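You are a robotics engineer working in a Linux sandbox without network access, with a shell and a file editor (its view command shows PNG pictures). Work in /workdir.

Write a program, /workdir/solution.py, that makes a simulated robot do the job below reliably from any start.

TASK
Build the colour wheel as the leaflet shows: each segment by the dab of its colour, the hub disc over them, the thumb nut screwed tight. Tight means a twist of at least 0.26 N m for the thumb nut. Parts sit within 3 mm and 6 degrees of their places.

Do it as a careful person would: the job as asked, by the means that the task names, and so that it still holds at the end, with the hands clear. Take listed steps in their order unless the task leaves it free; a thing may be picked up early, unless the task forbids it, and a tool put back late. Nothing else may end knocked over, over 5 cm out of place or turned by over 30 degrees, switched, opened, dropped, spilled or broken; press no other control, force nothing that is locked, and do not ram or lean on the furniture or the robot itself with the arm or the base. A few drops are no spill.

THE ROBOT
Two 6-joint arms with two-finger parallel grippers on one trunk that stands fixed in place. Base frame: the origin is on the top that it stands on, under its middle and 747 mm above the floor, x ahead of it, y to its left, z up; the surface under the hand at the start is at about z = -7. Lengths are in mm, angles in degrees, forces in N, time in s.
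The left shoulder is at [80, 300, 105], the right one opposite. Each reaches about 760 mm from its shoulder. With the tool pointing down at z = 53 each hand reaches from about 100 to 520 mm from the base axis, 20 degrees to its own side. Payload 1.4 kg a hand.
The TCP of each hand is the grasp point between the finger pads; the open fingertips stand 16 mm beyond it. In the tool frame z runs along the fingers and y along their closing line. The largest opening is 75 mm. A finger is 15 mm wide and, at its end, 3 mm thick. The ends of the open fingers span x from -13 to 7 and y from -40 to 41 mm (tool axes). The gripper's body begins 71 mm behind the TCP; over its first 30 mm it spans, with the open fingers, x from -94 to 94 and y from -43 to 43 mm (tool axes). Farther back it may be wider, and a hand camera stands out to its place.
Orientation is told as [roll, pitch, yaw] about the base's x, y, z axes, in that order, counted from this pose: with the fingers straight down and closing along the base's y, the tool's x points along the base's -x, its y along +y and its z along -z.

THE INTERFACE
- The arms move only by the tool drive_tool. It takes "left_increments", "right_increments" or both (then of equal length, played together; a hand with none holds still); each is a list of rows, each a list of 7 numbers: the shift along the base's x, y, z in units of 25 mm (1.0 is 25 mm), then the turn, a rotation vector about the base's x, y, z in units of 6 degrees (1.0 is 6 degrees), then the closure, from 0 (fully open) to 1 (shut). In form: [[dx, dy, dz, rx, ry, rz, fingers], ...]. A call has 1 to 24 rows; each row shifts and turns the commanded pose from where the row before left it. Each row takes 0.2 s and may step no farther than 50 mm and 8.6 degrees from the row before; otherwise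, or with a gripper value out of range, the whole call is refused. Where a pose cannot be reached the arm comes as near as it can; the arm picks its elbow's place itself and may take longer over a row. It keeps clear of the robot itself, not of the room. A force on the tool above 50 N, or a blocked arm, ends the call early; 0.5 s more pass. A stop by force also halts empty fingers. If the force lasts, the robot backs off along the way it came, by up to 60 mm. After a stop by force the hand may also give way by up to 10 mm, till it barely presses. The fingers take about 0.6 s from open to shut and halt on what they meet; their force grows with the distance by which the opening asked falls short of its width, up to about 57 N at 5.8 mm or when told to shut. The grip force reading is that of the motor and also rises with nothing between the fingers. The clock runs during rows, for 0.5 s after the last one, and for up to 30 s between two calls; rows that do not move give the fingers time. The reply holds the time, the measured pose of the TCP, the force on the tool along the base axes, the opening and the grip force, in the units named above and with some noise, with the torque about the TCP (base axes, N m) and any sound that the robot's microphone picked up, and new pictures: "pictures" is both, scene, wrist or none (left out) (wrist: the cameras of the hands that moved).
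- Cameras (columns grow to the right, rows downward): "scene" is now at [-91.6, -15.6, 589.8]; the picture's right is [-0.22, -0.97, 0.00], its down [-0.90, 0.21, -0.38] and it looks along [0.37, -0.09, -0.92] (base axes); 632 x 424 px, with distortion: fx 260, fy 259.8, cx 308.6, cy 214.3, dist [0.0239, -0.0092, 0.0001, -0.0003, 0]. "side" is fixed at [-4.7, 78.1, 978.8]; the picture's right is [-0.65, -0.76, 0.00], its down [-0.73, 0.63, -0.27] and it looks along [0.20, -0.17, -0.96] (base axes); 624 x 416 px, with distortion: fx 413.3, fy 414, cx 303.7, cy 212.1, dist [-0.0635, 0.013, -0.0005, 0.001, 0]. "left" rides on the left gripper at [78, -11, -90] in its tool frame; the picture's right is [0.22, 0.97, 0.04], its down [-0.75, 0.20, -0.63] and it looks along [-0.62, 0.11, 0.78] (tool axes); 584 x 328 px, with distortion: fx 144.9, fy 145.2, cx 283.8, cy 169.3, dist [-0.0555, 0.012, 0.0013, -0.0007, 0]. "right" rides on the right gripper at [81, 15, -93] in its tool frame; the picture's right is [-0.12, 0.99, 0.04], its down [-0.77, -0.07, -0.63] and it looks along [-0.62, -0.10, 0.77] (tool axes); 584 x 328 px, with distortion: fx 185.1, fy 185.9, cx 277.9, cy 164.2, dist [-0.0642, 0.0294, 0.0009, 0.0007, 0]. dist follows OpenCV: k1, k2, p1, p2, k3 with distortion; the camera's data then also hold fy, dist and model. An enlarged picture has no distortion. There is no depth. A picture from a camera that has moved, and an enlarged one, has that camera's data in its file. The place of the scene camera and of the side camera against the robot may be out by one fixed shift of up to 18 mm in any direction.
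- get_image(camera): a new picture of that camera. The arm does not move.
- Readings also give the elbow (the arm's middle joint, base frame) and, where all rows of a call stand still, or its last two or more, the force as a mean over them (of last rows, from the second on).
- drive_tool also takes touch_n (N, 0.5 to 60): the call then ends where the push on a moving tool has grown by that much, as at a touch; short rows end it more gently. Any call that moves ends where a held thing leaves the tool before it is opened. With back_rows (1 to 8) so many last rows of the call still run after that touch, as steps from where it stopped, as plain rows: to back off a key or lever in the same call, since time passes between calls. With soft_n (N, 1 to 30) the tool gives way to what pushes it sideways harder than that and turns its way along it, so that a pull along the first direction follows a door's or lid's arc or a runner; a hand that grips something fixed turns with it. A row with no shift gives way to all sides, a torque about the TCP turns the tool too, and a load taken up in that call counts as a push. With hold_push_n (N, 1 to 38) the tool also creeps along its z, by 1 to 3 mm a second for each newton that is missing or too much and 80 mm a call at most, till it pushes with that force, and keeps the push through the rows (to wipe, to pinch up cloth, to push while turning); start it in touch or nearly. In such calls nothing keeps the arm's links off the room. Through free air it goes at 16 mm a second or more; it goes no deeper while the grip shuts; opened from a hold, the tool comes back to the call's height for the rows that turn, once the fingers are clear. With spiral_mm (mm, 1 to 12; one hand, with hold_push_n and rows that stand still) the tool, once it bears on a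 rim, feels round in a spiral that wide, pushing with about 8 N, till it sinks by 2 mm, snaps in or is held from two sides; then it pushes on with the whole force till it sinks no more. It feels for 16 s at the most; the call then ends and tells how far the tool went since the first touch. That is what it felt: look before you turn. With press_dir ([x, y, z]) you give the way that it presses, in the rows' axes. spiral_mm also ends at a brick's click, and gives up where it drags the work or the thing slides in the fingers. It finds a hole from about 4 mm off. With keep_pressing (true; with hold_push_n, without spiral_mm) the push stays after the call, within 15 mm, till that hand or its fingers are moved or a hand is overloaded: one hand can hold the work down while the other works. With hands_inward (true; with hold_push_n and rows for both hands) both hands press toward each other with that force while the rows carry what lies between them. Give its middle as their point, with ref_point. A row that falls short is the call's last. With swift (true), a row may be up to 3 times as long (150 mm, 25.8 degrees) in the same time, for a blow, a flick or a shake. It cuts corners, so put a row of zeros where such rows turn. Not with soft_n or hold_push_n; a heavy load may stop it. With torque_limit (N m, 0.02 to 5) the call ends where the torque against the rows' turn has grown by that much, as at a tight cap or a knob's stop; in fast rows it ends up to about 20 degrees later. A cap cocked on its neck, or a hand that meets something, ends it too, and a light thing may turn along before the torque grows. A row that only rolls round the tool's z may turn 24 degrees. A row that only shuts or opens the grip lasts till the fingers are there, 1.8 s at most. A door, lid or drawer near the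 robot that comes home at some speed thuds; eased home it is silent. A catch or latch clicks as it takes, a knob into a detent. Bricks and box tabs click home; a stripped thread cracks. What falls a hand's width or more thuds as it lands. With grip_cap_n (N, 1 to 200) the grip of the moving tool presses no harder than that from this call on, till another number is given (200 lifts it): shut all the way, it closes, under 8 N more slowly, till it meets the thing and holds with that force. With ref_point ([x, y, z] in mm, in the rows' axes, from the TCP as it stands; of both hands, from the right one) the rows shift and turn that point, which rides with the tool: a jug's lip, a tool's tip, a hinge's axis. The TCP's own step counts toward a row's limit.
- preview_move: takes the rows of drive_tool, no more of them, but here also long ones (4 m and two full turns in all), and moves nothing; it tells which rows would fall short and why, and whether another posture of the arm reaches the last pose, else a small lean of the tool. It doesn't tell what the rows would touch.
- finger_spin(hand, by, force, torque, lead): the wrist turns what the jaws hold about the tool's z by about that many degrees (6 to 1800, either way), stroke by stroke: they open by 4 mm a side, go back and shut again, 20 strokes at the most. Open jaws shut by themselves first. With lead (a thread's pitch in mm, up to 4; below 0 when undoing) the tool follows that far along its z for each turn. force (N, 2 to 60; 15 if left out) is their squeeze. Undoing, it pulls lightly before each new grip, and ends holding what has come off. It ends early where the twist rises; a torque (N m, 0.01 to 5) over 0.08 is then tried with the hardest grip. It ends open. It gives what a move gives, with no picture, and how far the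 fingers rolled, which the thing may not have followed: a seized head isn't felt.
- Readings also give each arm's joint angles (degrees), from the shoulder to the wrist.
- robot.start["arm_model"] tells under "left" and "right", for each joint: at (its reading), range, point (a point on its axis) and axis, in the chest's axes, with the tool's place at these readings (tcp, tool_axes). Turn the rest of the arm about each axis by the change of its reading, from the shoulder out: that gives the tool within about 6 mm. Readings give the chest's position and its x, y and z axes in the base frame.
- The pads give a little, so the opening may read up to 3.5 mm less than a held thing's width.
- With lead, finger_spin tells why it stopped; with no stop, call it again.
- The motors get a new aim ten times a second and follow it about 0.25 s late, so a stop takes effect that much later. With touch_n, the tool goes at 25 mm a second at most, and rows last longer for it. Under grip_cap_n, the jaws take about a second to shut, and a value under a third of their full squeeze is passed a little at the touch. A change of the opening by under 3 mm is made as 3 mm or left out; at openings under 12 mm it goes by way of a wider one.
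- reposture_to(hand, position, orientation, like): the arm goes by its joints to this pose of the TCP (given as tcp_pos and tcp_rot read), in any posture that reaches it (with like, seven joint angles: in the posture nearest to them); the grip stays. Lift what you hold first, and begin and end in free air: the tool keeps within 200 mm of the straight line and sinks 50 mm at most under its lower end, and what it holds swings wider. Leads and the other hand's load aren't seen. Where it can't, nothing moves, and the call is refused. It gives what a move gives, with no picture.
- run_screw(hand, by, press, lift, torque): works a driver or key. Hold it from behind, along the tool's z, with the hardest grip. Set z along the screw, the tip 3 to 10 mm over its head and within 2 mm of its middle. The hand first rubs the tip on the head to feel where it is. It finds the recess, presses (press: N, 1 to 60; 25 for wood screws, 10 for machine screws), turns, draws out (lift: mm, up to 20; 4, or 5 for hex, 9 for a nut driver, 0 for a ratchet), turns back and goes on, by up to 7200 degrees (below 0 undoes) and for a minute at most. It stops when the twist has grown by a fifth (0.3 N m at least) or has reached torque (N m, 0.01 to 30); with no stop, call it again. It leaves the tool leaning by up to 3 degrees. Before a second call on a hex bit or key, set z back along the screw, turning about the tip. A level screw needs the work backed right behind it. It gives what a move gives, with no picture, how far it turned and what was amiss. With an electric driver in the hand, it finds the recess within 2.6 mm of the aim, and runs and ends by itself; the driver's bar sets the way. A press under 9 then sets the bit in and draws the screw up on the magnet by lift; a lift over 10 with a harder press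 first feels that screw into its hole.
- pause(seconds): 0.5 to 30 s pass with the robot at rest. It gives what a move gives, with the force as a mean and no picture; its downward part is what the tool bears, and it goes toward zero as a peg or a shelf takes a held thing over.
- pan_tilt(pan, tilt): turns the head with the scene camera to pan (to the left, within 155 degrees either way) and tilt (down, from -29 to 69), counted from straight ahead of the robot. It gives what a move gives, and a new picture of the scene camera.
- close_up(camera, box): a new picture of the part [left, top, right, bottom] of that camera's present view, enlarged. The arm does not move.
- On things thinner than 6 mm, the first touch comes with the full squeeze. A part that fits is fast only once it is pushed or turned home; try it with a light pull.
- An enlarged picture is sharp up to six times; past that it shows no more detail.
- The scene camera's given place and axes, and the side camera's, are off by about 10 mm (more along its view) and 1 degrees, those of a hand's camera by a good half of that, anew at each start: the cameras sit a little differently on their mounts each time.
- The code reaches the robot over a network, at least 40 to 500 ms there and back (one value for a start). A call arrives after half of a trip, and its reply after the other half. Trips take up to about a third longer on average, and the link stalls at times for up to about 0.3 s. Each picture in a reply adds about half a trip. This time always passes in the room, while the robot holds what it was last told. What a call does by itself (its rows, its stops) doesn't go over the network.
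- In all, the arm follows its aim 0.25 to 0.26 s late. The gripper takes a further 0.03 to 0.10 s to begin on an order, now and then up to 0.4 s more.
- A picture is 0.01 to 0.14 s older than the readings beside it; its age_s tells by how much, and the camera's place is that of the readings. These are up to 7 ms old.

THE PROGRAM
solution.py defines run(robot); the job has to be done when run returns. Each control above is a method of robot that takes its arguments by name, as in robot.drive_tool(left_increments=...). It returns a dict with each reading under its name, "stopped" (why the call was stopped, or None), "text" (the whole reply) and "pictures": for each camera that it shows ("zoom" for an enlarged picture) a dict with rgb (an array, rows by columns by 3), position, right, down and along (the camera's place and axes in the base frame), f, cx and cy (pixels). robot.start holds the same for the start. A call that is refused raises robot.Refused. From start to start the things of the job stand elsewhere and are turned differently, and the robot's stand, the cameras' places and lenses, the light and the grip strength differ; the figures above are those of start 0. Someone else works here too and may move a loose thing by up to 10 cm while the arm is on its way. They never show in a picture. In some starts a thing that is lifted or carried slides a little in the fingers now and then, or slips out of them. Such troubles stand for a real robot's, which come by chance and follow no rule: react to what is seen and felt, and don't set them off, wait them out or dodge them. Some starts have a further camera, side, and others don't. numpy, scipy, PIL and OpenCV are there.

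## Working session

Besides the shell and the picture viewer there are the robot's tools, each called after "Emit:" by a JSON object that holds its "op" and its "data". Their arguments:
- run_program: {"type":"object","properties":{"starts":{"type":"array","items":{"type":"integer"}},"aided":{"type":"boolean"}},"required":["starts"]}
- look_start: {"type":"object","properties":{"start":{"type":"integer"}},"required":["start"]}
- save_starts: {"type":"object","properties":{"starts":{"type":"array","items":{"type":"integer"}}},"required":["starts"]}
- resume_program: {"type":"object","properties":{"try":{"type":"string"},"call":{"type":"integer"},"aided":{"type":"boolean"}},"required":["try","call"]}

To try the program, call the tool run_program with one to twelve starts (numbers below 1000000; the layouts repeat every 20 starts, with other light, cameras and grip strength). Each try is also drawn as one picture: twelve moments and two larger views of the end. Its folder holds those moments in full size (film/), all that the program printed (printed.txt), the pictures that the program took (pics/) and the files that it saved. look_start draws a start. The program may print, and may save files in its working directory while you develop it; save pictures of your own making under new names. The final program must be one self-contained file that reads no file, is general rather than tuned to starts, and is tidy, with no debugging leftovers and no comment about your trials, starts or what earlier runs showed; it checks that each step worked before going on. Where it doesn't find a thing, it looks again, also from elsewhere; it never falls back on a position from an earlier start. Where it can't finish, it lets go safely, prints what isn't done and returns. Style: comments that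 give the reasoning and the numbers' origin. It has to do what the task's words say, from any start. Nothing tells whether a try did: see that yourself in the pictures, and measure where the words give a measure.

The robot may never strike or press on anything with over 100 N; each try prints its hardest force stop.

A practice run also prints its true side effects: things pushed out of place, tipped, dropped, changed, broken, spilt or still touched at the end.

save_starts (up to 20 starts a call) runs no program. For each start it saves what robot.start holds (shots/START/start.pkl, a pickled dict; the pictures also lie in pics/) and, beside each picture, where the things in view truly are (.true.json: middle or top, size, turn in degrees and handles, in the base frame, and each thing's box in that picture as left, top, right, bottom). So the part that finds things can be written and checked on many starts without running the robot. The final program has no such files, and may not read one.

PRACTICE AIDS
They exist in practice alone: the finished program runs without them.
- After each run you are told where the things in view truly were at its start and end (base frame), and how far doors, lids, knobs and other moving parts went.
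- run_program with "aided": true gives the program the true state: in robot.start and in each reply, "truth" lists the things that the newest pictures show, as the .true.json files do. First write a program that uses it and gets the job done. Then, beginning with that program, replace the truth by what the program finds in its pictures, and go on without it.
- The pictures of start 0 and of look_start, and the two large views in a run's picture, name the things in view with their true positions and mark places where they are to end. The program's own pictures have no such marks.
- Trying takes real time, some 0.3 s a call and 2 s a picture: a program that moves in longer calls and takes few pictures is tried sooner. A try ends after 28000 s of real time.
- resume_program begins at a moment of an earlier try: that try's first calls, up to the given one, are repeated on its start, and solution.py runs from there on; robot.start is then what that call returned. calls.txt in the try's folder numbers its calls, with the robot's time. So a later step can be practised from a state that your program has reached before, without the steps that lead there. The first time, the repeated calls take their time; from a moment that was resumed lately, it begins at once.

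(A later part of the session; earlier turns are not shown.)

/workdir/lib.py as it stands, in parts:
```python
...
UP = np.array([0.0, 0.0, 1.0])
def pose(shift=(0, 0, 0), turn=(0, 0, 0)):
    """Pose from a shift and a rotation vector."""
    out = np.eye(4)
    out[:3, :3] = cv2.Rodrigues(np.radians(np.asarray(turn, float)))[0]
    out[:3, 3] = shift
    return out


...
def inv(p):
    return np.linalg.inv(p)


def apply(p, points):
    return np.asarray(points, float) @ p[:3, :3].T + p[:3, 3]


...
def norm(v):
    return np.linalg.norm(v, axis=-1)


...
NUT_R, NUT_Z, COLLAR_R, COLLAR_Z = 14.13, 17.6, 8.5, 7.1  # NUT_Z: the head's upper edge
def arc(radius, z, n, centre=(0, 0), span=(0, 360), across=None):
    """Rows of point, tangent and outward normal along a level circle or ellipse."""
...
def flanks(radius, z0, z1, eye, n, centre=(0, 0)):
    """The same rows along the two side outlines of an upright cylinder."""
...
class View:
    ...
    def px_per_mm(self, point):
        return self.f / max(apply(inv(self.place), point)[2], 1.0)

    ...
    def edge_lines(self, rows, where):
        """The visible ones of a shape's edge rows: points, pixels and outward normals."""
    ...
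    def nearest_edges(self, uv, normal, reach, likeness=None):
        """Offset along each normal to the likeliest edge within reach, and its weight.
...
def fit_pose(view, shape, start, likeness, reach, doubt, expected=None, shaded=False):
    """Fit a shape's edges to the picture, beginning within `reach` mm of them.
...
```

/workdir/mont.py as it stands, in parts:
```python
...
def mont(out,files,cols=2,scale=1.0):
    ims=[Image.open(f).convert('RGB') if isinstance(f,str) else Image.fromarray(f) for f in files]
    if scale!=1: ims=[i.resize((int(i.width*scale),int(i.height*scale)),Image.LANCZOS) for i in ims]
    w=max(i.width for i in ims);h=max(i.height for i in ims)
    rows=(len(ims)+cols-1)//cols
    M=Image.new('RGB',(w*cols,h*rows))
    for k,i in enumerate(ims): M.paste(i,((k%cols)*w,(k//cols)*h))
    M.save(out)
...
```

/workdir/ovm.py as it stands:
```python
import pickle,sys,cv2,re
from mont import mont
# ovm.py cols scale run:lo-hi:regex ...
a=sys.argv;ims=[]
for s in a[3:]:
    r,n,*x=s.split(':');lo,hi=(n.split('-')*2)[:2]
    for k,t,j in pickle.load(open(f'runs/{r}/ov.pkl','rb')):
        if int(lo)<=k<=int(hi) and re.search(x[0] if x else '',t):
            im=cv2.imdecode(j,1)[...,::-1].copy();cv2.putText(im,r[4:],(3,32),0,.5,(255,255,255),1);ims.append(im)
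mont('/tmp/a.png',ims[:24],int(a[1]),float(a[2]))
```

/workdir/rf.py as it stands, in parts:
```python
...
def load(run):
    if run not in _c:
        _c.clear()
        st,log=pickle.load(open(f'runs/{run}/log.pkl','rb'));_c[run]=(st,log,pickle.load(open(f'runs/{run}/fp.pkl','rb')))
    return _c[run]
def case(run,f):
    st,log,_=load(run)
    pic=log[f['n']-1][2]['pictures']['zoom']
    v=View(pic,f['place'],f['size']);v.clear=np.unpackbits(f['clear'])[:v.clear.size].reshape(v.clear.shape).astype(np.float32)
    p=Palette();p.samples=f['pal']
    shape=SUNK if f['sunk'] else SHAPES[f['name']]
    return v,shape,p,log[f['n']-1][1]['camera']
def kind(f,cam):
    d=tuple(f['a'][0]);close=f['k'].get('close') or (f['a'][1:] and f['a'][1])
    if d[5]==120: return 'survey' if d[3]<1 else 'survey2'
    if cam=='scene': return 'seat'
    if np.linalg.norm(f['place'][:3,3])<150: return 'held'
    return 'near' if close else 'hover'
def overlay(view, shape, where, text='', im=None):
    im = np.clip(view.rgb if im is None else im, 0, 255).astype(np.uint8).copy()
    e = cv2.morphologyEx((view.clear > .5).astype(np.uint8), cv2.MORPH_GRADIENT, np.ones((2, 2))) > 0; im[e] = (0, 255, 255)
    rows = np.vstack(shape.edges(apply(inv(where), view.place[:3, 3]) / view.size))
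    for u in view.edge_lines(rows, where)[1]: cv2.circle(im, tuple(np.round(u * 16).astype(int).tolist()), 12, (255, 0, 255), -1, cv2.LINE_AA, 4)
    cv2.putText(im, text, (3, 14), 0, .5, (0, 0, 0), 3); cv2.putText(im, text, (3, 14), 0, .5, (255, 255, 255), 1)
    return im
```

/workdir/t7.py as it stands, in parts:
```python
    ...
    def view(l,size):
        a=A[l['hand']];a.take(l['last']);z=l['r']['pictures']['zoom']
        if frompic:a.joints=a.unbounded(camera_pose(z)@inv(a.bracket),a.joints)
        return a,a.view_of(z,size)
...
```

Emit:
{"op": "run_program", "data": {"starts": [70,71,72,73,74,75,76,77], "aided": true}}

```text
start 70: the program ran to its end; ended at 607 s after 426 calls; force stops 0; side effects: none; picture: runs/020_start70/film.png
truly, at the start (base frame, mm): red segment middle [266.0, 239.0, 31.0], turned -141.0 degrees; orange segment middle [340.0, 143.0, 31.0], turned -102.0 degrees; yellow segment middle [339.0, -194.0, 31.0], turned -137.0 degrees; green segment middle [203.0, -200.0, 31.0], turned -103.0 degrees; blue segment middle [244.0, -287.0, 31.0], turned 70.0 degrees; purple segment middle [218.0, 166.0, 31.0], turned 176.0 degrees; hub disc middle [382.0, 232.0, 28.0], turned -49.0 degrees; thumb nut middle [354.0, -291.0, 26.0], turned 127.0 degrees; white paint pot middle [597.0, -315.0, 62.0], turned 67.0 degrees; colour wheel work board middle [294.0, -18.0, 13.0], turned -92.0 degrees; colour wheel frame middle [265.0, -17.0, 41.0], turned -92.0 degrees; colour wheel leaflet middle [582.0, 27.0, 120.0], turned -88.0 degrees; teal t-shirt middle [526.0, -696.0, 33.0], its own corners (two of the hem, then the upper outer ends) [[447.0, -698.0, 3.0], [520.0, -692.0, 3.0], [572.0, -796.0, 2.0],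 [474.0, -618.0, 2.0]], the middle of its top edge [609.0, -722.0, 6.0], 20% lying open; wash basket middle [523.0, -706.0, 38.0], turned -92.0 degrees
truly, at the end (base frame, mm): red segment middle [309.0, -19.0, 48.0], turned -92.0 degrees; orange segment middle [285.0, -59.0, 48.0], turned -152.0 degrees; yellow segment middle [240.0, -57.0, 48.0], turned 148.0 degrees; green segment middle [219.0, -16.0, 48.0], turned 88.0 degrees; blue segment middle [242.0, 23.0, 48.0], turned 27.0 degrees; purple segment middle [289.0, 21.0, 48.0], turned -32.0 degrees; hub disc middle [264.0, -18.0, 50.0], turned -126.0 degrees; thumb nut middle [407.0, -81.0, 29.0], turned 20.0 degrees; colour wheel frame middle [264.0, -18.0, 41.0], turned -92.0 degrees; colour wheel work board middle [294.0, -18.0, 13.0], turned -92.0 degrees; white paint pot middle [597.0, -315.0, 62.0], turned 67.0 degrees
Looking again: injected drop.
Looking again: injected drop.
Looking again: injected drop.
Looking again: injected drop.
Looking again: injected drop.
Looking again: the nut is not where it seemed to be.
Looking again: the nut is not where it seemed to be.
Looking again: the nut is not where it seemed to be.
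Looking again: the nut is not where it seemed to be.
Looking again: the nut is not where it seemed to be.
Stopped: the nut doesn't come to sit in its place. Not done: nut

start 71: the program ran to its end; ended at 663 s after 439 calls; force stops 0; side effects: none; picture: runs/020_start71/film.png
truly, at the start (base frame, mm): red segment middle [371.0, 180.0, 34.0], turned -155.0 degrees; orange segment middle [215.0, -184.0, 34.0], turned -178.0 degrees; yellow segment middle [293.0, 293.0, 34.0], turned -137.0 degrees; green segment middle [247.0, 183.0, 34.0], turned 91.0 degrees; blue segment middle [266.0, -265.0, 34.0], turned -10.0 degrees; purple segment middle [323.0, -186.0, 34.0], turned -108.0 degrees; hub disc middle [421.0, 254.0, 30.0], turned 8.0 degrees; thumb nut middle [383.0, -243.0, 29.0], turned -38.0 degrees; teal paint pot middle [300.0, -456.0, 64.0], turned -150.0 degrees; round wax brush middle [155.0, -466.0, 78.0], turned -19.0 degrees; colour wheel work board middle [318.0, -2.0, 15.0], turned -94.0 degrees; colour wheel frame middle [289.0, 0.0, 44.0], turned -94.0 degrees; colour wheel leaflet middle [614.0, 25.0, 121.0], turned -95.0 degrees; teal t-shirt middle [524.0, -689.0, 34.0], its own corners (two of the hem, then the upper outer ends) [[445.0, -688.0, 4.0], [517.0, -685.0, 4.0], [566.0, -791.0, 4.0], [475.0, -608.0, 4.0]], the middle of its top edge [606.0, -717.0, 8.0], 20% lying open; wash basket middle [520.0, -698.0, 37.0], turned -94.0 degrees
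truly, at the end (base frame, mm): red segment middle [335.0, -4.0, 52.0], turned -94.0 degrees; orange segment middle [309.0, -44.0, 52.0], turned -154.0 degrees; yellow segment middle [262.0, -40.0, 52.0], turned 146.0 degrees; green segment middle [240.0, 1.0, 52.0], turned 87.0 degrees; blue segment middle [268.0, 42.0, 52.0], turned 26.0 degrees; purple segment middle [315.0, 39.0, 52.0], turned -34.0 degrees; hub disc middle [287.0, -1.0, 53.0], turned -40.0 degrees; thumb nut middle [329.0, 14.0, 59.0], turned 70.0 degrees; teal paint pot middle [300.0, -456.0, 64.0], turned -150.0 degrees; round wax brush middle [155.0, -466.0, 78.0], turned -19.0 degrees; colour wheel frame middle [288.0, -1.0, 44.0], turned -94.0 degrees; colour wheel work board middle [318.0, -2.0, 15.0], turned -94.0 degrees; folded teal t-shirt middle [92.0, -728.0, 29.0], turned -93.0 degrees
Looking again: injected drop.
Looking again: the red is not where it seemed to be.
Looking again: stopped in row 6 (right hand): the held thing left the tool; the commanded pose is now the measured one.
Looking again: injected drop.
Looking again: injected drop.
Looking again: injected drop.
Looking again: stopped in row 3 (right hand): the held thing left the tool; the commanded pose is now the measured one.
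Looking again: the nut is not between the fingers.
Looking again: the nut is not where it seemed to be.
Looking again: the nut is not where it seemed to be.
Looking again: the nut is not where it seemed to be.
Looking again: the fingers don't get to the nut.
Stopped: the nut doesn't come to sit in its place. Not done: nut

start 72: the program ran to its end; ended at 910 s after 479 calls; force stops 0; side effects: none; picture: runs/020_start72/film.png
truly, at the start (base frame, mm): red segment middle [328.0, 253.0, 30.0], turned 94.0 degrees; orange segment middle [380.0, 147.0, 30.0], turned -78.0 degrees; yellow segment middle [231.0, -152.0, 30.0], turned -150.0 degrees; green segment middle [263.0, -258.0, 30.0], turned -138.0 degrees; blue segment middle [357.0, -170.0, 30.0], turned 31.0 degrees; purple segment middle [279.0, 166.0, 30.0], turned -5.0 degrees; hub disc middle [430.0, 237.0, 27.0], turned 129.0 degrees; thumb nut middle [365.0, -269.0, 26.0], turned 130.0 degrees; water cup middle [409.0, -467.0, 47.0], turned -146.0 degrees; colour wheel leaflet middle [601.0, -96.0, 122.0], turned -87.0 degrees; colour wheel work board middle [328.0, -8.0, 13.0], turned -95.0 degrees; colour wheel frame middle [300.0, -5.0, 41.0], turned -95.0 degrees; teal t-shirt middle [525.0, -697.0, 33.0], its own corners (two of the hem, then the upper outer ends) [[446.0, -695.0, 2.0], [519.0, -693.0, 2.0], [566.0, -799.0, 2.0], [477.0, -616.0, 2.0]], the middle of its top edge [607.0, -726.0, 6.0], 20% lying open; wash basket middle [522.0, -706.0, 38.0], turned -95.0 degrees
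truly, at the end (base frame, mm): red segment middle [345.0, -10.0, 47.0], turned -96.0 degrees; orange segment middle [318.0, -47.0, 47.0], turned -156.0 degrees; yellow segment middle [273.0, -43.0, 47.0], turned 144.0 degrees; green segment middle [255.0, -1.0, 47.0], turned 84.0 degrees; blue segment middle [281.0, 36.0, 47.0], turned 24.0 degrees; purple segment middle [326.0, 31.0, 47.0], turned -36.0 degrees; hub disc middle [300.0, -6.0, 49.0], turned 93.0 degrees; thumb nut middle [300.0, -5.0, 63.0], turned -50.0 degrees; water cup middle [409.0, -467.0, 47.0], turned -146.0 degrees; colour wheel frame middle [300.0, -5.0, 41.0], turned -96.0 degrees; colour wheel work board middle [328.0, -8.0, 13.0], turned -95.0 degrees
Looking again: the red is not where it seemed to be.
Looking again: injected drop.
Looking again: injected drop.
Looking again: injected drop.
Looking again: injected drop.
Looking again: injected drop.
Looking again: injected drop.
Looking again: the nut is not between the fingers.

start 73: the program ran to its end; ended at 742 s after 478 calls; force stops 0; side effects: none; picture: runs/020_start73/film.png
truly, at the start (base frame, mm): red segment middle [368.0, -100.0, 28.0], turned -140.0 degrees; orange segment middle [404.0, 208.0, 28.0], turned 27.0 degrees; yellow segment middle [244.0, -135.0, 28.0], turned 99.0 degrees; green segment middle [322.0, 313.0, 28.0], turned 55.0 degrees; blue segment middle [273.0, 211.0, 28.0], turned 33.0 degrees; purple segment middle [284.0, -214.0, 28.0], turned 97.0 degrees; hub disc middle [432.0, 302.0, 24.0], turned 111.0 degrees; thumb nut middle [390.0, -208.0, 23.0], turned -142.0 degrees; water cup middle [580.0, -362.0, 44.0], turned -84.0 degrees; colour wheel leaflet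 middle [623.0, 139.0, 116.0], turned -102.0 degrees; colour wheel frame middle [308.0, 56.0, 38.0], turned -93.0 degrees; colour wheel work board middle [337.0, 54.0, 10.0], turned -93.0 degrees; teal t-shirt middle [551.0, -630.0, 30.0], its own corners (two of the hem, then the upper outer ends) [[472.0, -630.0, 0.0], [544.0, -626.0, 0.0], [595.0, -731.0, -1.0], [501.0, -550.0, -1.0]], the middle of its top edge [634.0, -657.0, 3.0], 20% lying open; wash basket middle [548.0, -639.0, 34.0], turned -93.0 degrees
truly, at the end (base frame, mm): red segment middle [353.0, 52.0, 45.0], turned -94.0 degrees; orange segment middle [327.0, 14.0, 45.0], turned -154.0 degrees; yellow segment middle [282.0, 18.0, 45.0], turned 145.0 degrees; green segment middle [262.0, 60.0, 45.0], turned 86.0 degrees; blue segment middle [287.0, 97.0, 45.0], turned 26.0 degrees; purple segment middle [333.0, 93.0, 45.0], turned -35.0 degrees; hub disc middle [308.0, 56.0, 47.0], turned 96.0 degrees; thumb nut middle [308.0, 56.0, 60.0], turned -24.0 degrees; colour wheel frame middle [308.0, 56.0, 38.0], turned -94.0 degrees; colour wheel work board middle [337.0, 54.0, 10.0], turned -93.0 degrees; water cup middle [580.0, -362.0, 44.0], turned -84.0 degrees; folded teal t-shirt middle [120.0, -674.0, 24.0], turned -92.0 degrees; folded teal t-shirt middle [130.0, -671.0, 3.0], turned -95.0 degrees; colour wheel leaflet middle [623.0, 139.0, 116.0], turned -102.0 degrees
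Looking again: injected drop.
Looking again: injected drop.
Looking again: injected drop.
Looking again: injected drop.
Looking again: injected drop.
Looking again: injected drop.
Looking again: injected drop.
Looking again: the nut is not where it seemed to be.
Looking again: the nut is not where it seemed to be.
Looking again: the nut is not where it seemed to be.
Looking again: the nut is not where it seemed to be.

start 74: the program ran to its end; ended at 889 s after 488 calls; force stops 0; side effects: none; picture: runs/020_start74/film.png
truly, at the start (base frame, mm): red segment middle [383.0, 146.0, 34.0], turned -107.0 degrees; orange segment middle [227.0, -194.0, 34.0], turned -95.0 degrees; yellow segment middle [266.0, 236.0, 34.0], turned -59.0 degrees; green segment middle [353.0, -223.0, 34.0], turned -59.0 degrees; blue segment middle [257.0, -313.0, 34.0], turned -55.0 degrees; purple segment middle [207.0, 169.0, 34.0], turned -158.0 degrees; hub disc middle [415.0, 232.0, 30.0], turned -167.0 degrees; thumb nut middle [391.0, -293.0, 29.0], turned -63.0 degrees; round wax brush middle [523.0, 408.0, 77.0], turned -9.0 degrees; teal paint pot middle [312.0, 492.0, 64.0], turned -91.0 degrees; colour wheel work board middle [315.0, -24.0, 15.0], turned -93.0 degrees; colour wheel frame middle [285.0, -22.0, 44.0], turned -93.0 degrees; colour wheel leaflet middle [618.0, 80.0, 127.0], turned -88.0 degrees; white paint pot middle [95.0, -544.0, 64.0], turned 119.0 degrees; teal t-shirt middle [527.0, -709.0, 35.0], its own corners (two of the hem, then the upper outer ends) [[448.0, -708.0, 5.0], [521.0, -704.0, 5.0], [571.0, -810.0, 4.0], [477.0, -629.0, 4.0]], the middle of its top edge [610.0, -736.0, 8.0], 20% lying open; wash basket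 middle [524.0, -718.0, 44.0], turned -93.0 degrees
truly, at the end (base frame, mm): red segment middle [332.0, -26.0, 51.0], turned -94.0 degrees; orange segment middle [305.0, -65.0, 51.0], turned -154.0 degrees; yellow segment middle [258.0, -62.0, 51.0], turned 146.0 degrees; green segment middle [237.0, -20.0, 51.0], turned 86.0 degrees; blue segment middle [263.0, 20.0, 51.0], turned 26.0 degrees; purple segment middle [310.0, 16.0, 51.0], turned -34.0 degrees; hub disc middle [284.0, -22.0, 53.0], turned -165.0 degrees; thumb nut middle [321.0, -46.0, 58.0], turned 75.0 degrees; teal paint pot middle [312.0, 492.0, 64.0], turned -91.0 degrees; white paint pot middle [95.0, -544.0, 64.0], turned 119.0 degrees; round wax brush middle [523.0, 408.0, 77.0], turned -9.0 degrees; colour wheel frame middle [284.0, -23.0, 44.0], turned -94.0 degrees; colour wheel work board middle [315.0, -24.0, 15.0], turned -93.0 degrees
Looking again: injected drop.
Looking again: injected drop.
Looking again: the yellow is not where it seemed to be.
Looking again: injected drop.
Looking again: injected drop.
Looking again: injected drop.
Looking again: injected drop.
Looking again: injected drop.
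Looking again: stopped in row 2 (right hand): the held thing left the tool; the commanded pose is now the measured one.
Looking again: the nut is not between the fingers.
Looking again: the fingers don't get to the nut.
Looking again: the fingers don't get to the nut.
Looking again: the fingers don't get to the nut.
Looking again: the fingers don't get to the nut.
Stopped: the nut doesn't come to sit in its place. Not done: nut

start 75: the program ran to its end; ended at 350 s after 247 calls; force stops 0; side effects: none; picture: runs/020_start75/film.png
truly, at the start (base frame, mm): red segment middle [216.0, -224.0, 30.0], turned 96.0 degrees; orange segment middle [264.0, -312.0, 30.0], turned -174.0 degrees; yellow segment middle [299.0, 252.0, 30.0], turned -126.0 degrees; green segment middle [219.0, 164.0, 30.0], turned -165.0 degrees; blue segment middle [347.0, 127.0, 30.0], turned -140.0 degrees; purple segment middle [348.0, -195.0, 30.0], turned -60.0 degrees; hub disc middle [409.0, 218.0, 26.0], turned 80.0 degrees; thumb nut middle [363.0, -308.0, 25.0], turned 91.0 degrees; water cup middle [240.0, 446.0, 46.0], turned 65.0 degrees; colour wheel work board middle [313.0, -33.0, 12.0], turned -93.0 degrees; colour wheel frame middle [284.0, -32.0, 40.0], turned -93.0 degrees; round wax brush middle [702.0, 289.0, 74.0], turned 141.0 degrees; colour wheel leaflet middle [614.0, -71.0, 126.0], turned -95.0 degrees; teal t-shirt middle [529.0, -717.0, 32.0], its own corners (two of the hem, then the upper outer ends) [[450.0, -717.0, 1.0], [522.0, -713.0, 1.0], [573.0, -818.0, 1.0], [478.0, -637.0, 1.0]], the middle of its top edge [611.0, -744.0, 5.0], 20% lying open
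truly, at the end (base frame, mm): red segment middle [330.0, -34.0, 47.0], turned -93.0 degrees; orange segment middle [305.0, -72.0, 47.0], turned -153.0 degrees; yellow segment middle [259.0, -70.0, 47.0], turned 147.0 degrees; green segment middle [238.0, -29.0, 47.0], turned 87.0 degrees; blue segment middle [338.0, 160.0, 27.0], turned -119.0 degrees; purple segment middle [348.0, -195.0, 30.0], turned -60.0 degrees; hub disc middle [409.0, 218.0, 26.0], turned 80.0 degrees; thumb nut middle [363.0, -308.0, 25.0], turned 91.0 degrees; water cup middle [240.0, 446.0, 46.0], turned 65.0 degrees; colour wheel frame middle [284.0, -32.0, 40.0], turned -93.0 degrees; colour wheel work board middle [313.0, -33.0, 12.0], turned -93.0 degrees
Looking again: injected drop.
Looking again: injected drop.
Looking again: the blue is not between the fingers.
Looking again: the blue is not between the fingers.
Looking again: the blue is not between the fingers.
Looking again: the blue is not between the fingers.
Looking again: the blue is not between the fingers.
Looking again: the blue is not between the fingers.
Stopped: the blue doesn't come to sit in its place. Not done: blue, purple, disc, nut

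start 76: the program ran to its end; ended at 672 s after 425 calls; force stops 0; side effects: none; picture: runs/020_start76/film.png
truly, at the start (base frame, mm): red segment middle [376.0, 113.0, 32.0], turned 50.0 degrees; orange segment middle [315.0, 256.0, 32.0], turned 118.0 degrees; yellow segment middle [336.0, -213.0, 32.0], turned -103.0 degrees; green segment middle [222.0, -179.0, 32.0], turned 75.0 degrees; blue segment middle [250.0, 173.0, 32.0], turned 85.0 degrees; purple segment middle [265.0, -268.0, 32.0], turned 75.0 degrees; hub disc middle [425.0, 213.0, 29.0], turned -142.0 degrees; thumb nut middle [341.0, -282.0, 28.0], turned -146.0 degrees; round wax brush middle [496.0, 411.0, 78.0], turned -88.0 degrees; colour wheel leaflet middle [609.0, -125.0, 128.0], turned -95.0 degrees; white paint pot middle [612.0, -499.0, 64.0], turned -70.0 degrees; colour wheel work board middle [317.0, -26.0, 15.0], turned -96.0 degrees; colour wheel frame middle [289.0, -23.0, 42.0], turned -96.0 degrees; water cup middle [78.0, -512.0, 49.0], turned -177.0 degrees; teal t-shirt middle [493.0, -721.0, 35.0], its own corners (two of the hem, then the upper outer ends) [[414.0, -717.0, 5.0], [487.0, -717.0, 5.0], [531.0, -825.0, 4.0], [448.0, -638.0, 4.0]], the middle of its top edge [574.0, -753.0, 8.0], 20% lying open
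truly, at the end (base frame, mm): red segment middle [335.0, -29.0, 49.0], turned -98.0 degrees; orange segment middle [307.0, -65.0, 49.0], turned -157.0 degrees; yellow segment middle [262.0, -59.0, 49.0], turned 142.0 degrees; green segment middle [245.0, -17.0, 49.0], turned 83.0 degrees; blue segment middle [273.0, 19.0, 49.0], turned 22.0 degrees; purple segment middle [318.0, 13.0, 49.0], turned -38.0 degrees; hub disc middle [289.0, -24.0, 51.0], turned -147.0 degrees; thumb nut middle [289.0, -23.0, 65.0], turned -117.0 degrees; round wax brush middle [496.0, 411.0, 78.0], turned -88.0 degrees; water cup middle [78.0, -512.0, 49.0], turned -177.0 degrees; colour wheel frame middle [289.0, -23.0, 42.0], turned -98.0 degrees; colour wheel work board middle [317.0, -26.0, 15.0], turned -96.0 degrees; white paint pot middle [612.0, -499.0, 64.0], turned -70.0 degrees
Looking again: injected drop.
Looking again: injected drop.
Looking again: injected drop.
Looking again: injected drop.

start 77: the program ran to its end; ended at 772 s after 459 calls; force stops 0; side effects: none; picture: runs/020_start77/film.png
truly, at the start (base frame, mm): red segment middle [366.0, -276.0, 29.0], turned 78.0 degrees; orange segment middle [328.0, 129.0, 29.0], turned -82.0 degrees; yellow segment middle [247.0, 218.0, 29.0], turned -125.0 degrees; green segment middle [247.0, -249.0, 29.0], turned -141.0 degrees; blue segment middle [218.0, 106.0, 29.0], turned 56.0 degrees; purple segment middle [309.0, -357.0, 29.0], turned -57.0 degrees; hub disc middle [388.0, 193.0, 25.0], turned 21.0 degrees; thumb nut middle [430.0, -302.0, 24.0], turned 19.0 degrees; colour wheel work board middle [323.0, -71.0, 11.0], turned -86.0 degrees; colour wheel frame middle [293.0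, -73.0, 39.0], turned -86.0 degrees; teal paint pot middle [279.0, -562.0, 59.0], turned -81.0 degrees; colour wheel leaflet middle [594.0, 24.0, 118.0], turned -87.0 degrees
truly, at the end (base frame, mm): red segment middle [342.0, -69.0, 46.0], turned -85.0 degrees; orange segment middle [321.0, -113.0, 46.0], turned -145.0 degrees; yellow segment middle [274.0, -115.0, 46.0], turned 155.0 degrees; green segment middle [247.0, -77.0, 46.0], turned 94.0 degrees; blue segment middle [268.0, -36.0, 46.0], turned 35.0 degrees; purple segment middle [314.0, -32.0, 46.0], turned -25.0 degrees; hub disc middle [294.0, -73.0, 48.0], turned 44.0 degrees; thumb nut middle [309.0, -108.0, 57.0], turned -135.0 degrees; teal paint pot middle [279.0, -562.0, 59.0], turned -81.0 degrees; colour wheel frame middle [294.0, -73.0, 39.0], turned -85.0 degrees; colour wheel work board middle [323.0, -71.0, 11.0], turned -86.0 degrees
Looking again: injected drop.
Looking again: injected drop.
Looking again: injected drop.
Looking again: injected drop.
Looking again: injected drop.
Looking again: the nut is not where it seemed to be.
Looking again: the nut is not where it seemed to be.
Looking again: the nut is not where it seemed to be.
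Looking again: the nut doesn't go onto the stud.
Looking again: the nut is not where it seemed to be.
Looking again: the nut is not where it seemed to be.
Stopped: the nut doesn't come to sit in its place. Not done: nut
```

```bash
cd /workdir && cat > dr.py <<'E'
# where parts truly lay at each grasp after a drop / trouble
import sys,glob,re,pickle,numpy as np
for d in sorted(glob.glob(f'runs/{sys.argv[1]}*'),key=lambda x:(x[:8],int(x.split('start')[1].split('_')[0]))):
    st,LOG=pickle.load(open(d+'/log.pkl','rb'))
    T=open(d+'/trace.txt').read().split('\n')
    def truth(n,name):
        for i in range(min(n,len(LOG))-1,-2,-1):
            for x in (LOG[i][2] if i>=0 else st).get('truth',[]):
                if name in x['name'].split() and ('frame'==name or 'wheel' not in x['name']): return x
    f=truth(5,'frame');a=np.radians(f['yaw']+90);R=np.array([[np.cos(a),np.sin(a),0],[-np.sin(a),np.cos(a),0],[0,0,1]])
    print('==',d[5:]);seen=set()
    for l in T:
        m=re.match(r'\[(\d+)\] grasp (\w+) (\w)',l)
        if m:
            if m[2] in seen or len(sys.argv)>2:
                x=truth(int(m[1]),m[2]);print(f'\n  {m[1]} {m[2]} {m[3]}',(R@(np.array(x['centre'])-f['centre'])+[0,0,25]).round().astype(int).tolist(),'t',x['tilt'],end='')
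            seen.add(m[2])
        m=re.match(r'\[(\d+)\] TROUBLE in (grasp|place_segment|place_disc|screw_nut|survey|fit_part|set_upright|sight_first) (.*)',l)
        if m and 'injected' not in m[3]: print(f' !{m[1]} {m[3][:60]}',end='')
        if 'Error' in l: print('\n',l)
    print()
E
python dr.py 020
```

```text
== 020_start70

  50 red l [-2, 235, 15] t 0
  90 orange l [68, 163, 15] t 0
  155 green r [-57, -148, 18] t 9
  220 purple l [-26, 144, 18] t 9
  294 nut r [68, -227, 14] t 81
  362 nut r [144, -59, 13] t 54 !366 the nut is not where it seemed to be
  372 nut r [144, -59, 13] t 54 !374 the nut is not where it seemed to be
  388 nut r [144, -59, 13] t 54 !390 the nut is not where it seemed to be
  404 nut r [144, -59, 13] t 54 !406 the nut is not where it seemed to be
  420 nut r [144, -59, 13] t 54 !422 the nut is not where it seemed to be !426 the nut doesn't come to sit in its place
== 020_start71

  57 red r [50, -1, 37] t 9 !62 the red is not where it seemed to be
  69 red r [50, -1, 37] t 9 !79 stopped in row 6 (right hand): the held thing left the tool;
  157 green l [-50, 1, 37] t 9
  199 blue l [-32, 38, 41] t 12
  300 nut r [105, -140, 10] t 180 !335 stopped in row 3 (right hand): the held thing left the tool;
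  339 nut l [-36, 5, 44] t 153 !377 the nut is not between the fingers
  381 nut r [35, 16, 43] t 157 !385 the nut is not where it seemed to be
  398 nut r [39, 17, 40] t 180 !400 the nut is not where it seemed to be
  413 nut r [39, 17, 40] t 180 !415 the nut is not where it seemed to be
  428 nut l [39, 17, 40] t 180 !436 the fingers don't get to the nut !439 the nut doesn't come to sit in its place
== 020_start72
 !35 the red is not where it seemed to be
  40 red l [-49, 260, 14] t 0
  54 red l [-51, 261, 14] t 0
  100 orange r [25, -41, 36] t 9
  148 yellow r [-24, -42, 36] t 9
  222 blue r [-25, 40, 36] t 9
  312 nut r [96, -150, 10] t 180 !357 the nut is not between the fingers
  361 nut l [-7, 45, 38] t 0
== 020_start73

  75 orange l [71, 143, 15] t 0
  117 yellow r [-54, -201, 15] t 0
  159 green l [3, 202, 19] t 13
  202 blue l [-19, 38, 40] t 12
  244 purple l [29, 34, 40] t 12
  293 disc l [100, 235, 12] t 18
  335 nut l [16, -27, 44] t 26 !339 the nut is not where it seemed to be
  343 nut l [16, -27, 44] t 26 !345 the nut is not where it seemed to be
  358 nut l [16, -27, 44] t 26 !362 the nut is not where it seemed to be
  375 nut l [16, -27, 44] t 26 !379 the nut is not where it seemed to be
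  392 nut l [16, -27, 44] t 26
== 020_start74

  49 red l [89, 172, 15] t 0
  93 orange r [22, -45, 37] t 9 !119 the yellow is not where it seemed to be
  124 yellow l [36, 196, 15] t 0
  141 yellow l [29, 175, 15] t 0
  184 green r [45, -149, 15] t 0
  251 purple l [23, 55, 40] t 0
  296 disc l [115, 261, 11] t 0
  337 nut r [69, -151, 10] t 180 !365 stopped in row 2 (right hand): the held thing left the tool;
  369 nut r [-8, 41, 39] t 180 !437 the nut is not between the fingers
  441 nut r [37, -22, 39] t 180 !449 the fingers don't get to the nut
  453 nut r [37, -22, 39] t 180 !461 the fingers don't get to the nut
  465 nut l [37, -22, 39] t 180 !473 the fingers don't get to the nut
  477 nut r [37, -22, 39] t 180 !485 the fingers don't get to the nut !488 the nut doesn't come to sit in its place
== 020_start75

  51 red r [-59, -193, 15] t 0
  164 blue l [44, 196, 12] t 139 !173 the blue is not between the fingers
  178 blue l [44, 196, 12] t 139 !187 the blue is not between the fingers
  192 blue l [44, 196, 12] t 139 !201 the blue is not between the fingers
  206 blue l [44, 195, 12] t 139 !215 the blue is not between the fingers
  220 blue l [44, 195, 12] t 139 !229 the blue is not between the fingers
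  234 blue l [44, 195, 12] t 139 !243 the blue is not between the fingers !247 the blue doesn't come to sit in its place
== 020_start76

  47 red l [62, 83, 38] t 12
  167 blue r [-25, 42, 37] t 9
  210 purple r [7, -204, 15] t 0
  282 nut r [29, -87, 35] t 0
== 020_start77

  52 red r [62, -144, 15] t 0
  182 blue r [-23, 42, 37] t 8
  224 purple r [-4, -286, 15] t 0
  269 disc l [113, 259, 11] t 0
  315 nut r [20, -28, 42] t 59 !319 the nut is not where it seemed to be
  332 nut r [20, -28, 42] t 59 !336 the nut is not where it seemed to be
  349 nut r [20, -28, 42] t 59 !353 the nut is not where it seemed to be
  366 nut r [20, -28, 42] t 58 !421 the nut doesn't go onto the stud
  436 nut r [14, -36, 43] t 81 !441 the nut is not where it seemed to be
  454 nut r [14, -36, 43] t 81 !456 the nut is not where it seemed to be !459 the nut doesn't come to sit in its place
```

```bash
cd /workdir && cat rf.py | head -60; cat mont.py; rm -f /tmp/a.png; python ovm.py 4 0.6 020_start70:296-298:Nut 020_start70:364-366:Nut 020_start71:302-304:Nut 020_start71:341-343:Nut 020_start71:400-400:Nut 020_start73:337-339:Nut 020_start77:317-319:Nut 020_start77:438-441:Nut 020_start74:443-445:Nut
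```

```text
import pickle,glob,numpy as np,cv2
import lib as L
from lib import *
np.set_printoptions(precision=2,suppress=True,linewidth=200)
_c={}
def load(run):
    if run not in _c:
        _c.clear()
        st,log=pickle.load(open(f'runs/{run}/log.pkl','rb'));_c[run]=(st,log,pickle.load(open(f'runs/{run}/fp.pkl','rb')))
    return _c[run]
def case(run,f):
    st,log,_=load(run)
    pic=log[f['n']-1][2]['pictures']['zoom']
    v=View(pic,f['place'],f['size']);v.clear=np.unpackbits(f['clear'])[:v.clear.size].reshape(v.clear.shape).astype(np.float32)
    p=Palette();p.samples=f['pal']
    shape=SUNK if f['sunk'] else SHAPES[f['name']]
    return v,shape,p,log[f['n']-1][1]['camera']
def kind(f,cam):
    d=tuple(f['a'][0]);close=f['k'].get('close') or (f['a'][1:] and f['a'][1])
    if d[5]==120: return 'survey' if d[3]<1 else 'survey2'
    if cam=='scene': return 'seat'
    if np.linalg.norm(f['place'][:3,3])<150: return 'held'
    return 'near' if close else 'hover'
def overlay(view, shape, where, text='', im=None):
    im = np.clip(view.rgb if im is None else im, 0, 255).astype(np.uint8).copy()
    e = cv2.morphologyEx((view.clear > .5).astype(np.uint8), cv2.MORPH_GRADIENT, np.ones((2, 2))) > 0; im[e] = (0, 255, 255)
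    rows = np.vstack(shape.edges(apply(inv(where), view.place[:3, 3]) / view.size))
    for u in view.edge_lines(rows, where)[1]: cv2.circle(im, tuple(np.round(u * 16).astype(int).tolist()), 12, (255, 0, 255), -1, cv2.LINE_AA, 4)
    cv2.putText(im, text, (3, 14), 0, .5, (0, 0, 0), 3); cv2.putText(im, text, (3, 14), 0, .5, (255, 255, 255), 1)
    return im
import sys
from PIL import Image
def mont(out,files,cols=2,scale=1.0):
    ims=[Image.open(f).convert('RGB') if isinstance(f,str) else Image.fromarray(f) for f in files]
    if scale!=1: ims=[i.resize((int(i.width*scale),int(i.height*scale)),Image.LANCZOS) for i in ims]
    w=max(i.width for i in ims);h=max(i.height for i in ims)
    rows=(len(ims)+cols-1)//cols
    M=Image.new('RGB',(w*cols,h*rows))
    for k,i in enumerate(ims): M.paste(i,((k%cols)*w,(k//cols)*h))
    M.save(out)
if __name__=='__main__':
    mont(sys.argv[1],sys.argv[4:],int(sys.argv[2]),float(sys.argv[3]))
```

View /tmp/a.png

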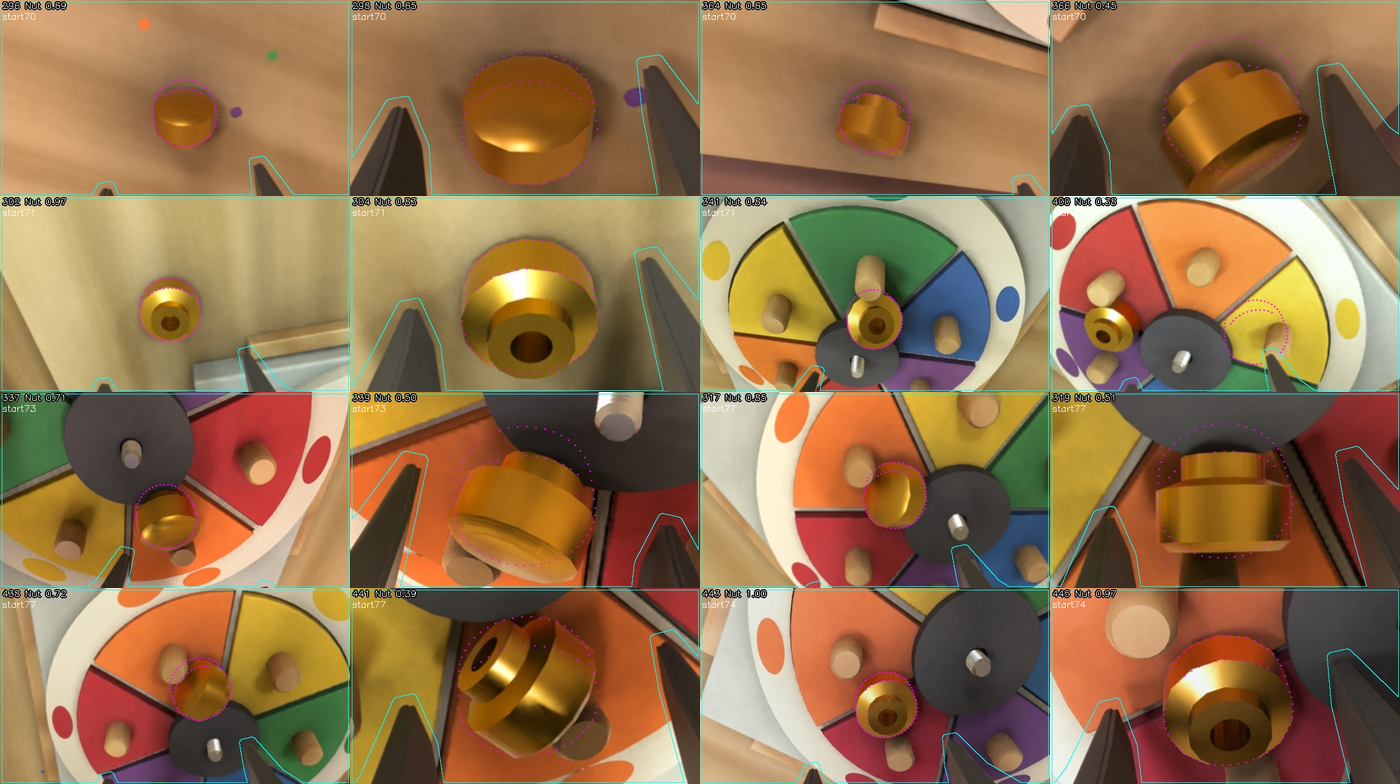

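```bash
cd /workdir && cat > n1.py <<'E'
from rf import *
from mont import mont
import time,sys
class Nut2(Nut):
    def __init__(s,p=(3.6,8.6,5.6,8.0,18.0,11.5,20.2)):
        h,c,z1,z2,z3,t,z4=p;R=NUT_R
        s.profile=np.array([(c,0),(c,z1),(R,z2),(R,z3),(t,z4)])
        s.rims=np.vstack([arc(r,z,int(3.4*r))+np.r_[np.zeros(8),np.sign(z-12)] for r,z in [(h,0),*s.profile]])
    def edges(s,eye,shaded=False):
        radii,heights=s.profile.T
        rows=np.vstack([s.rims]+[flanks(radii[i],heights[i]+1,heights[i+1]-1,eye,3+i) for i in (0,2)])
        ray=(eye-rows[:,:3])/norm(eye-rows[:,:3])[:,None]
        x,y,z=np.moveaxis(rows[:,:3]+np.multiply.outer([[1],[-1]]*np.geomspace(.5,24,10),ray),-1,0)
        hidden,backed=(np.hypot(x,y)<np.interp(z,heights,radii,0,0)-.01).any(1)
        return rows[~hidden&~backed],rows[~hidden&backed]
def evidence(view,shape,where):
    rows=np.vstack(shape.edges(apply(inv(where),view.place[:3,3])/view.size))
    _,uv,n=view.edge_lines(rows,where)
    if len(uv)<12: return -99
    o,w=view.nearest_edges(uv,n,2)
    tol=max(.8,.35*view.px_per_mm(where[:3,3]))
    return np.sum(w*(abs(o)<tol)-.5)
def truth(log,n,name):
    for i in range(n-1,-1,-1):
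        for x in log[i][2].get('truth',[]):
            if name in x['name'].split(): return x
AX=[(0,0)]+[(t,a) for t,k in((30,6),(60,10),(90,12),(120,10),(150,6)) for a in np.arange(k)*360/k]+[(180,0)]
def anyway(v,N,w0):
    mid=N.middle*v.size;out=[]
    for t,a in AX:
        s=pose(apply(w0,mid),a*UP)@pose(turn=(0,t,0))@pose(-mid)
        w,sup=fit_pose(v,N,s,None,3,(4,4,4,15,15,15))
        out.append((evidence(v,N,w),sup,w))
    return sorted(out,key=lambda o:-o[0])
def tl(w): return np.degrees(np.arccos(np.clip(w[2,2],-1,1)))
def cases(runs,kinds):
    for run in runs:
        st,log,FP=load(run)
        for f in FP:
            if f['name']!='nut': continue
            v,shape,p,cam=case(run,f)
            if kind(f,cam) in kinds: yield run,f,v,p,truth(log,f['n'],'nut'),kind(f,cam)
DROPS=['019_start67']+[f'020_start{i}' for i in (70,71,72,73,74,76,77)]
if __name__=='__main__':
    N=Nut2();ims=[];keep=[]
    for run,f,v,p,t,k in cases(DROPS,sys.argv[1].split(',')):
        t0=time.time();o=anyway(v,N,f['out'][0]);e,s,w=o[0]
        riv=[x for x in o if x[2][:3,2]@w[:3,2]<.9][0]
        print(run,f['n'],k,'true',t['tilt'],'got %.0f ev %.0f sup %.2f'%(tl(w),e,s),'rival %.0f ev %.0f'%(tl(riv[2]),riv[0]),'%.1fs'%(time.time()-t0),'BAD' if abs(tl(w)-t['tilt'])>10 else '')
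        if t['tilt']>5: ims.append(overlay(v,N,w,f"{run[-2:]} {f['n']} {t['tilt']} {tl(w):.0f}"))
        keep.append((run,f['n'],w,t['tilt']))
    pickle.dump(keep,open('/tmp/keep.pkl','wb'))
    mont('/tmp/a.png',ims[:30],5,.5)
E
rm -f /tmp/a.png; python n1.py near
```

```text
019_start67 216 near true 0 got 0 ev 26 sup 0.85 rival 33 ev 3 0.7s 
019_start67 229 near true 54 got 126 ev 7 sup 0.77 rival 53 ev -2 0.7s BAD
019_start67 286 near true 54 got 54 ev 17 sup 0.83 rival 126 ev 10 0.7s 
019_start67 355 near true 54 got 54 ev 17 sup 0.82 rival 126 ev 13 0.7s 
019_start67 389 near true 180 got 176 ev 18 sup 0.81 rival 147 ev 4 0.7s 
019_start67 423 near true 54 got 53 ev 8 sup 0.79 rival 113 ev -5 0.7s 
019_start67 433 near true 54 got 54 ev 19 sup 0.81 rival 80 ev 0 0.7s 
020_start70 283 near true 0 got 2 ev 19 sup 0.85 rival 148 ev 3 0.7s 
020_start70 298 near true 81 got 78 ev 9 sup 0.79 rival 5 ev -6 0.8s 
020_start70 366 near true 54 got 125 ev -17 sup 0.58 rival 22 ev -18 0.7s BADTraceback (most recent call last):
  File "/workdir/n1.py", line 46, in <module>
    for run,f,v,p,t,k in cases(DROPS,sys.argv[1].split(',')):
                         ~~~~~^^^^^^^^^^^^^^^^^^^^^^^^^^^^^^
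  File "/workdir/n1.py", line 41, in cases
    v,shape,p,cam=case(run,f)
                  ~~~~^^^^^^^
  File "/workdir/rf.py", line 13, in case
    pic=log[f['n']-1][2]['pictures']['zoom']
        ~~~~~~~~~~~~~~~~~~~~~~~~~~~~^^^^^^^^
KeyError: 'zoom'
```

View /tmp/a.png

```text
The path /tmp/a.png does not exist. Please provide a valid path.
```

```bash
cd /workdir && sed -i "s/    pic=log\[f\['n'\]-1\]\[2\]\['pictures'\]\['zoom'\]/    n=max(i for i in range(f['n']) if log[i][0]=='close_up');pic=log[n][2]['pictures']['zoom']/; s/log\[f\['n'\]-1\]\[1\]\['camera'\]/log[n][1]['camera']/" rf.py && python n1.py near | tail -n +11
```

```text
020_start71 288 near true 0 got 2 ev 17 sup 0.86 rival 148 ev 16 0.7s 
020_start71 304 near true 180 got 179 ev 31 sup 0.88 rival 142 ev 5 0.7s 
020_start71 344 near true 153 got 154 ev 33 sup 0.89 rival 26 ev 10 0.7s 
020_start71 385 near true 157 got 148 ev 10 sup 0.84 rival 55 ev 0 0.7s 
020_start71 432 near true 180 got 178 ev 44 sup 0.92 rival 119 ev 4 0.7s 
020_start72 301 near true 0 got 3 ev 13 sup 0.83 rival 33 ev -0 0.8s 
020_start72 316 near true 180 got 179 ev 29 sup 0.84 rival 1 ev 1 0.7s 
020_start72 365 near true 0 got 2 ev 6 sup 0.76 rival 137 ev -1 0.7s 
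020_start73 325 near true 0 got 1 ev 23 sup 0.88 rival 176 ev 5 0.8s 
020_start73 339 near true 26 got 118 ev -10 sup 0.61 rival 21 ev -11 0.7s BAD
020_start73 362 near true 26 got 24 ev 23 sup 0.86 rival 78 ev -3 0.7s 
020_start73 379 near true 26 got 23 ev 16 sup 0.70 rival 87 ev 7 0.7s 
020_start73 396 near true 26 got 24 ev 24 sup 0.85 rival 88 ev 3 0.7s 
020_start74 324 near true 0 got 1 ev 23 sup 0.89 rival 148 ev 10 0.7s 
020_start74 341 near true 180 got 180 ev 43 sup 0.93 rival 28 ev 8 0.7s 
020_start74 373 near true 180 got 176 ev 37 sup 0.84 rival 116 ev 4 0.7s 
020_start74 445 near true 180 got 179 ev 42 sup 0.92 rival 153 ev 7 0.8s 
020_start74 457 near true 180 got 175 ev 31 sup 0.89 rival 27 ev 7 0.8s 
020_start74 469 near true 180 got 177 ev 27 sup 0.82 rival 2 ev 5 0.8s 
020_start74 481 near true 180 got 178 ev 41 sup 0.91 rival 3 ev 7 0.9s 
020_start76 269 near true 0 got 1 ev 19 sup 0.88 rival 32 ev 5 0.7s 
020_start76 286 near true 0 got 1 ev 12 sup 0.80 rival 179 ev -1 0.7s 
020_start77 300 near true 0 got 3 ev 10 sup 0.80 rival 151 ev 2 0.7s 
020_start77 319 near true 59 got 122 ev -14 sup 0.56 rival 34 ev -15 0.7s BAD
020_start77 336 near true 59 got 151 ev -7 sup 0.58 rival 29 ev -11 0.7s BAD
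020_start77 353 near true 58 got 57 ev 0 sup 0.70 rival 113 ev -11 0.7s 
020_start77 370 near true 58 got 56 ev 8 sup 0.75 rival 116 ev -8 0.7s 
020_start77 441 near true 81 got 82 ev 27 sup 0.84 rival 40 ev 4 0.7s 
```

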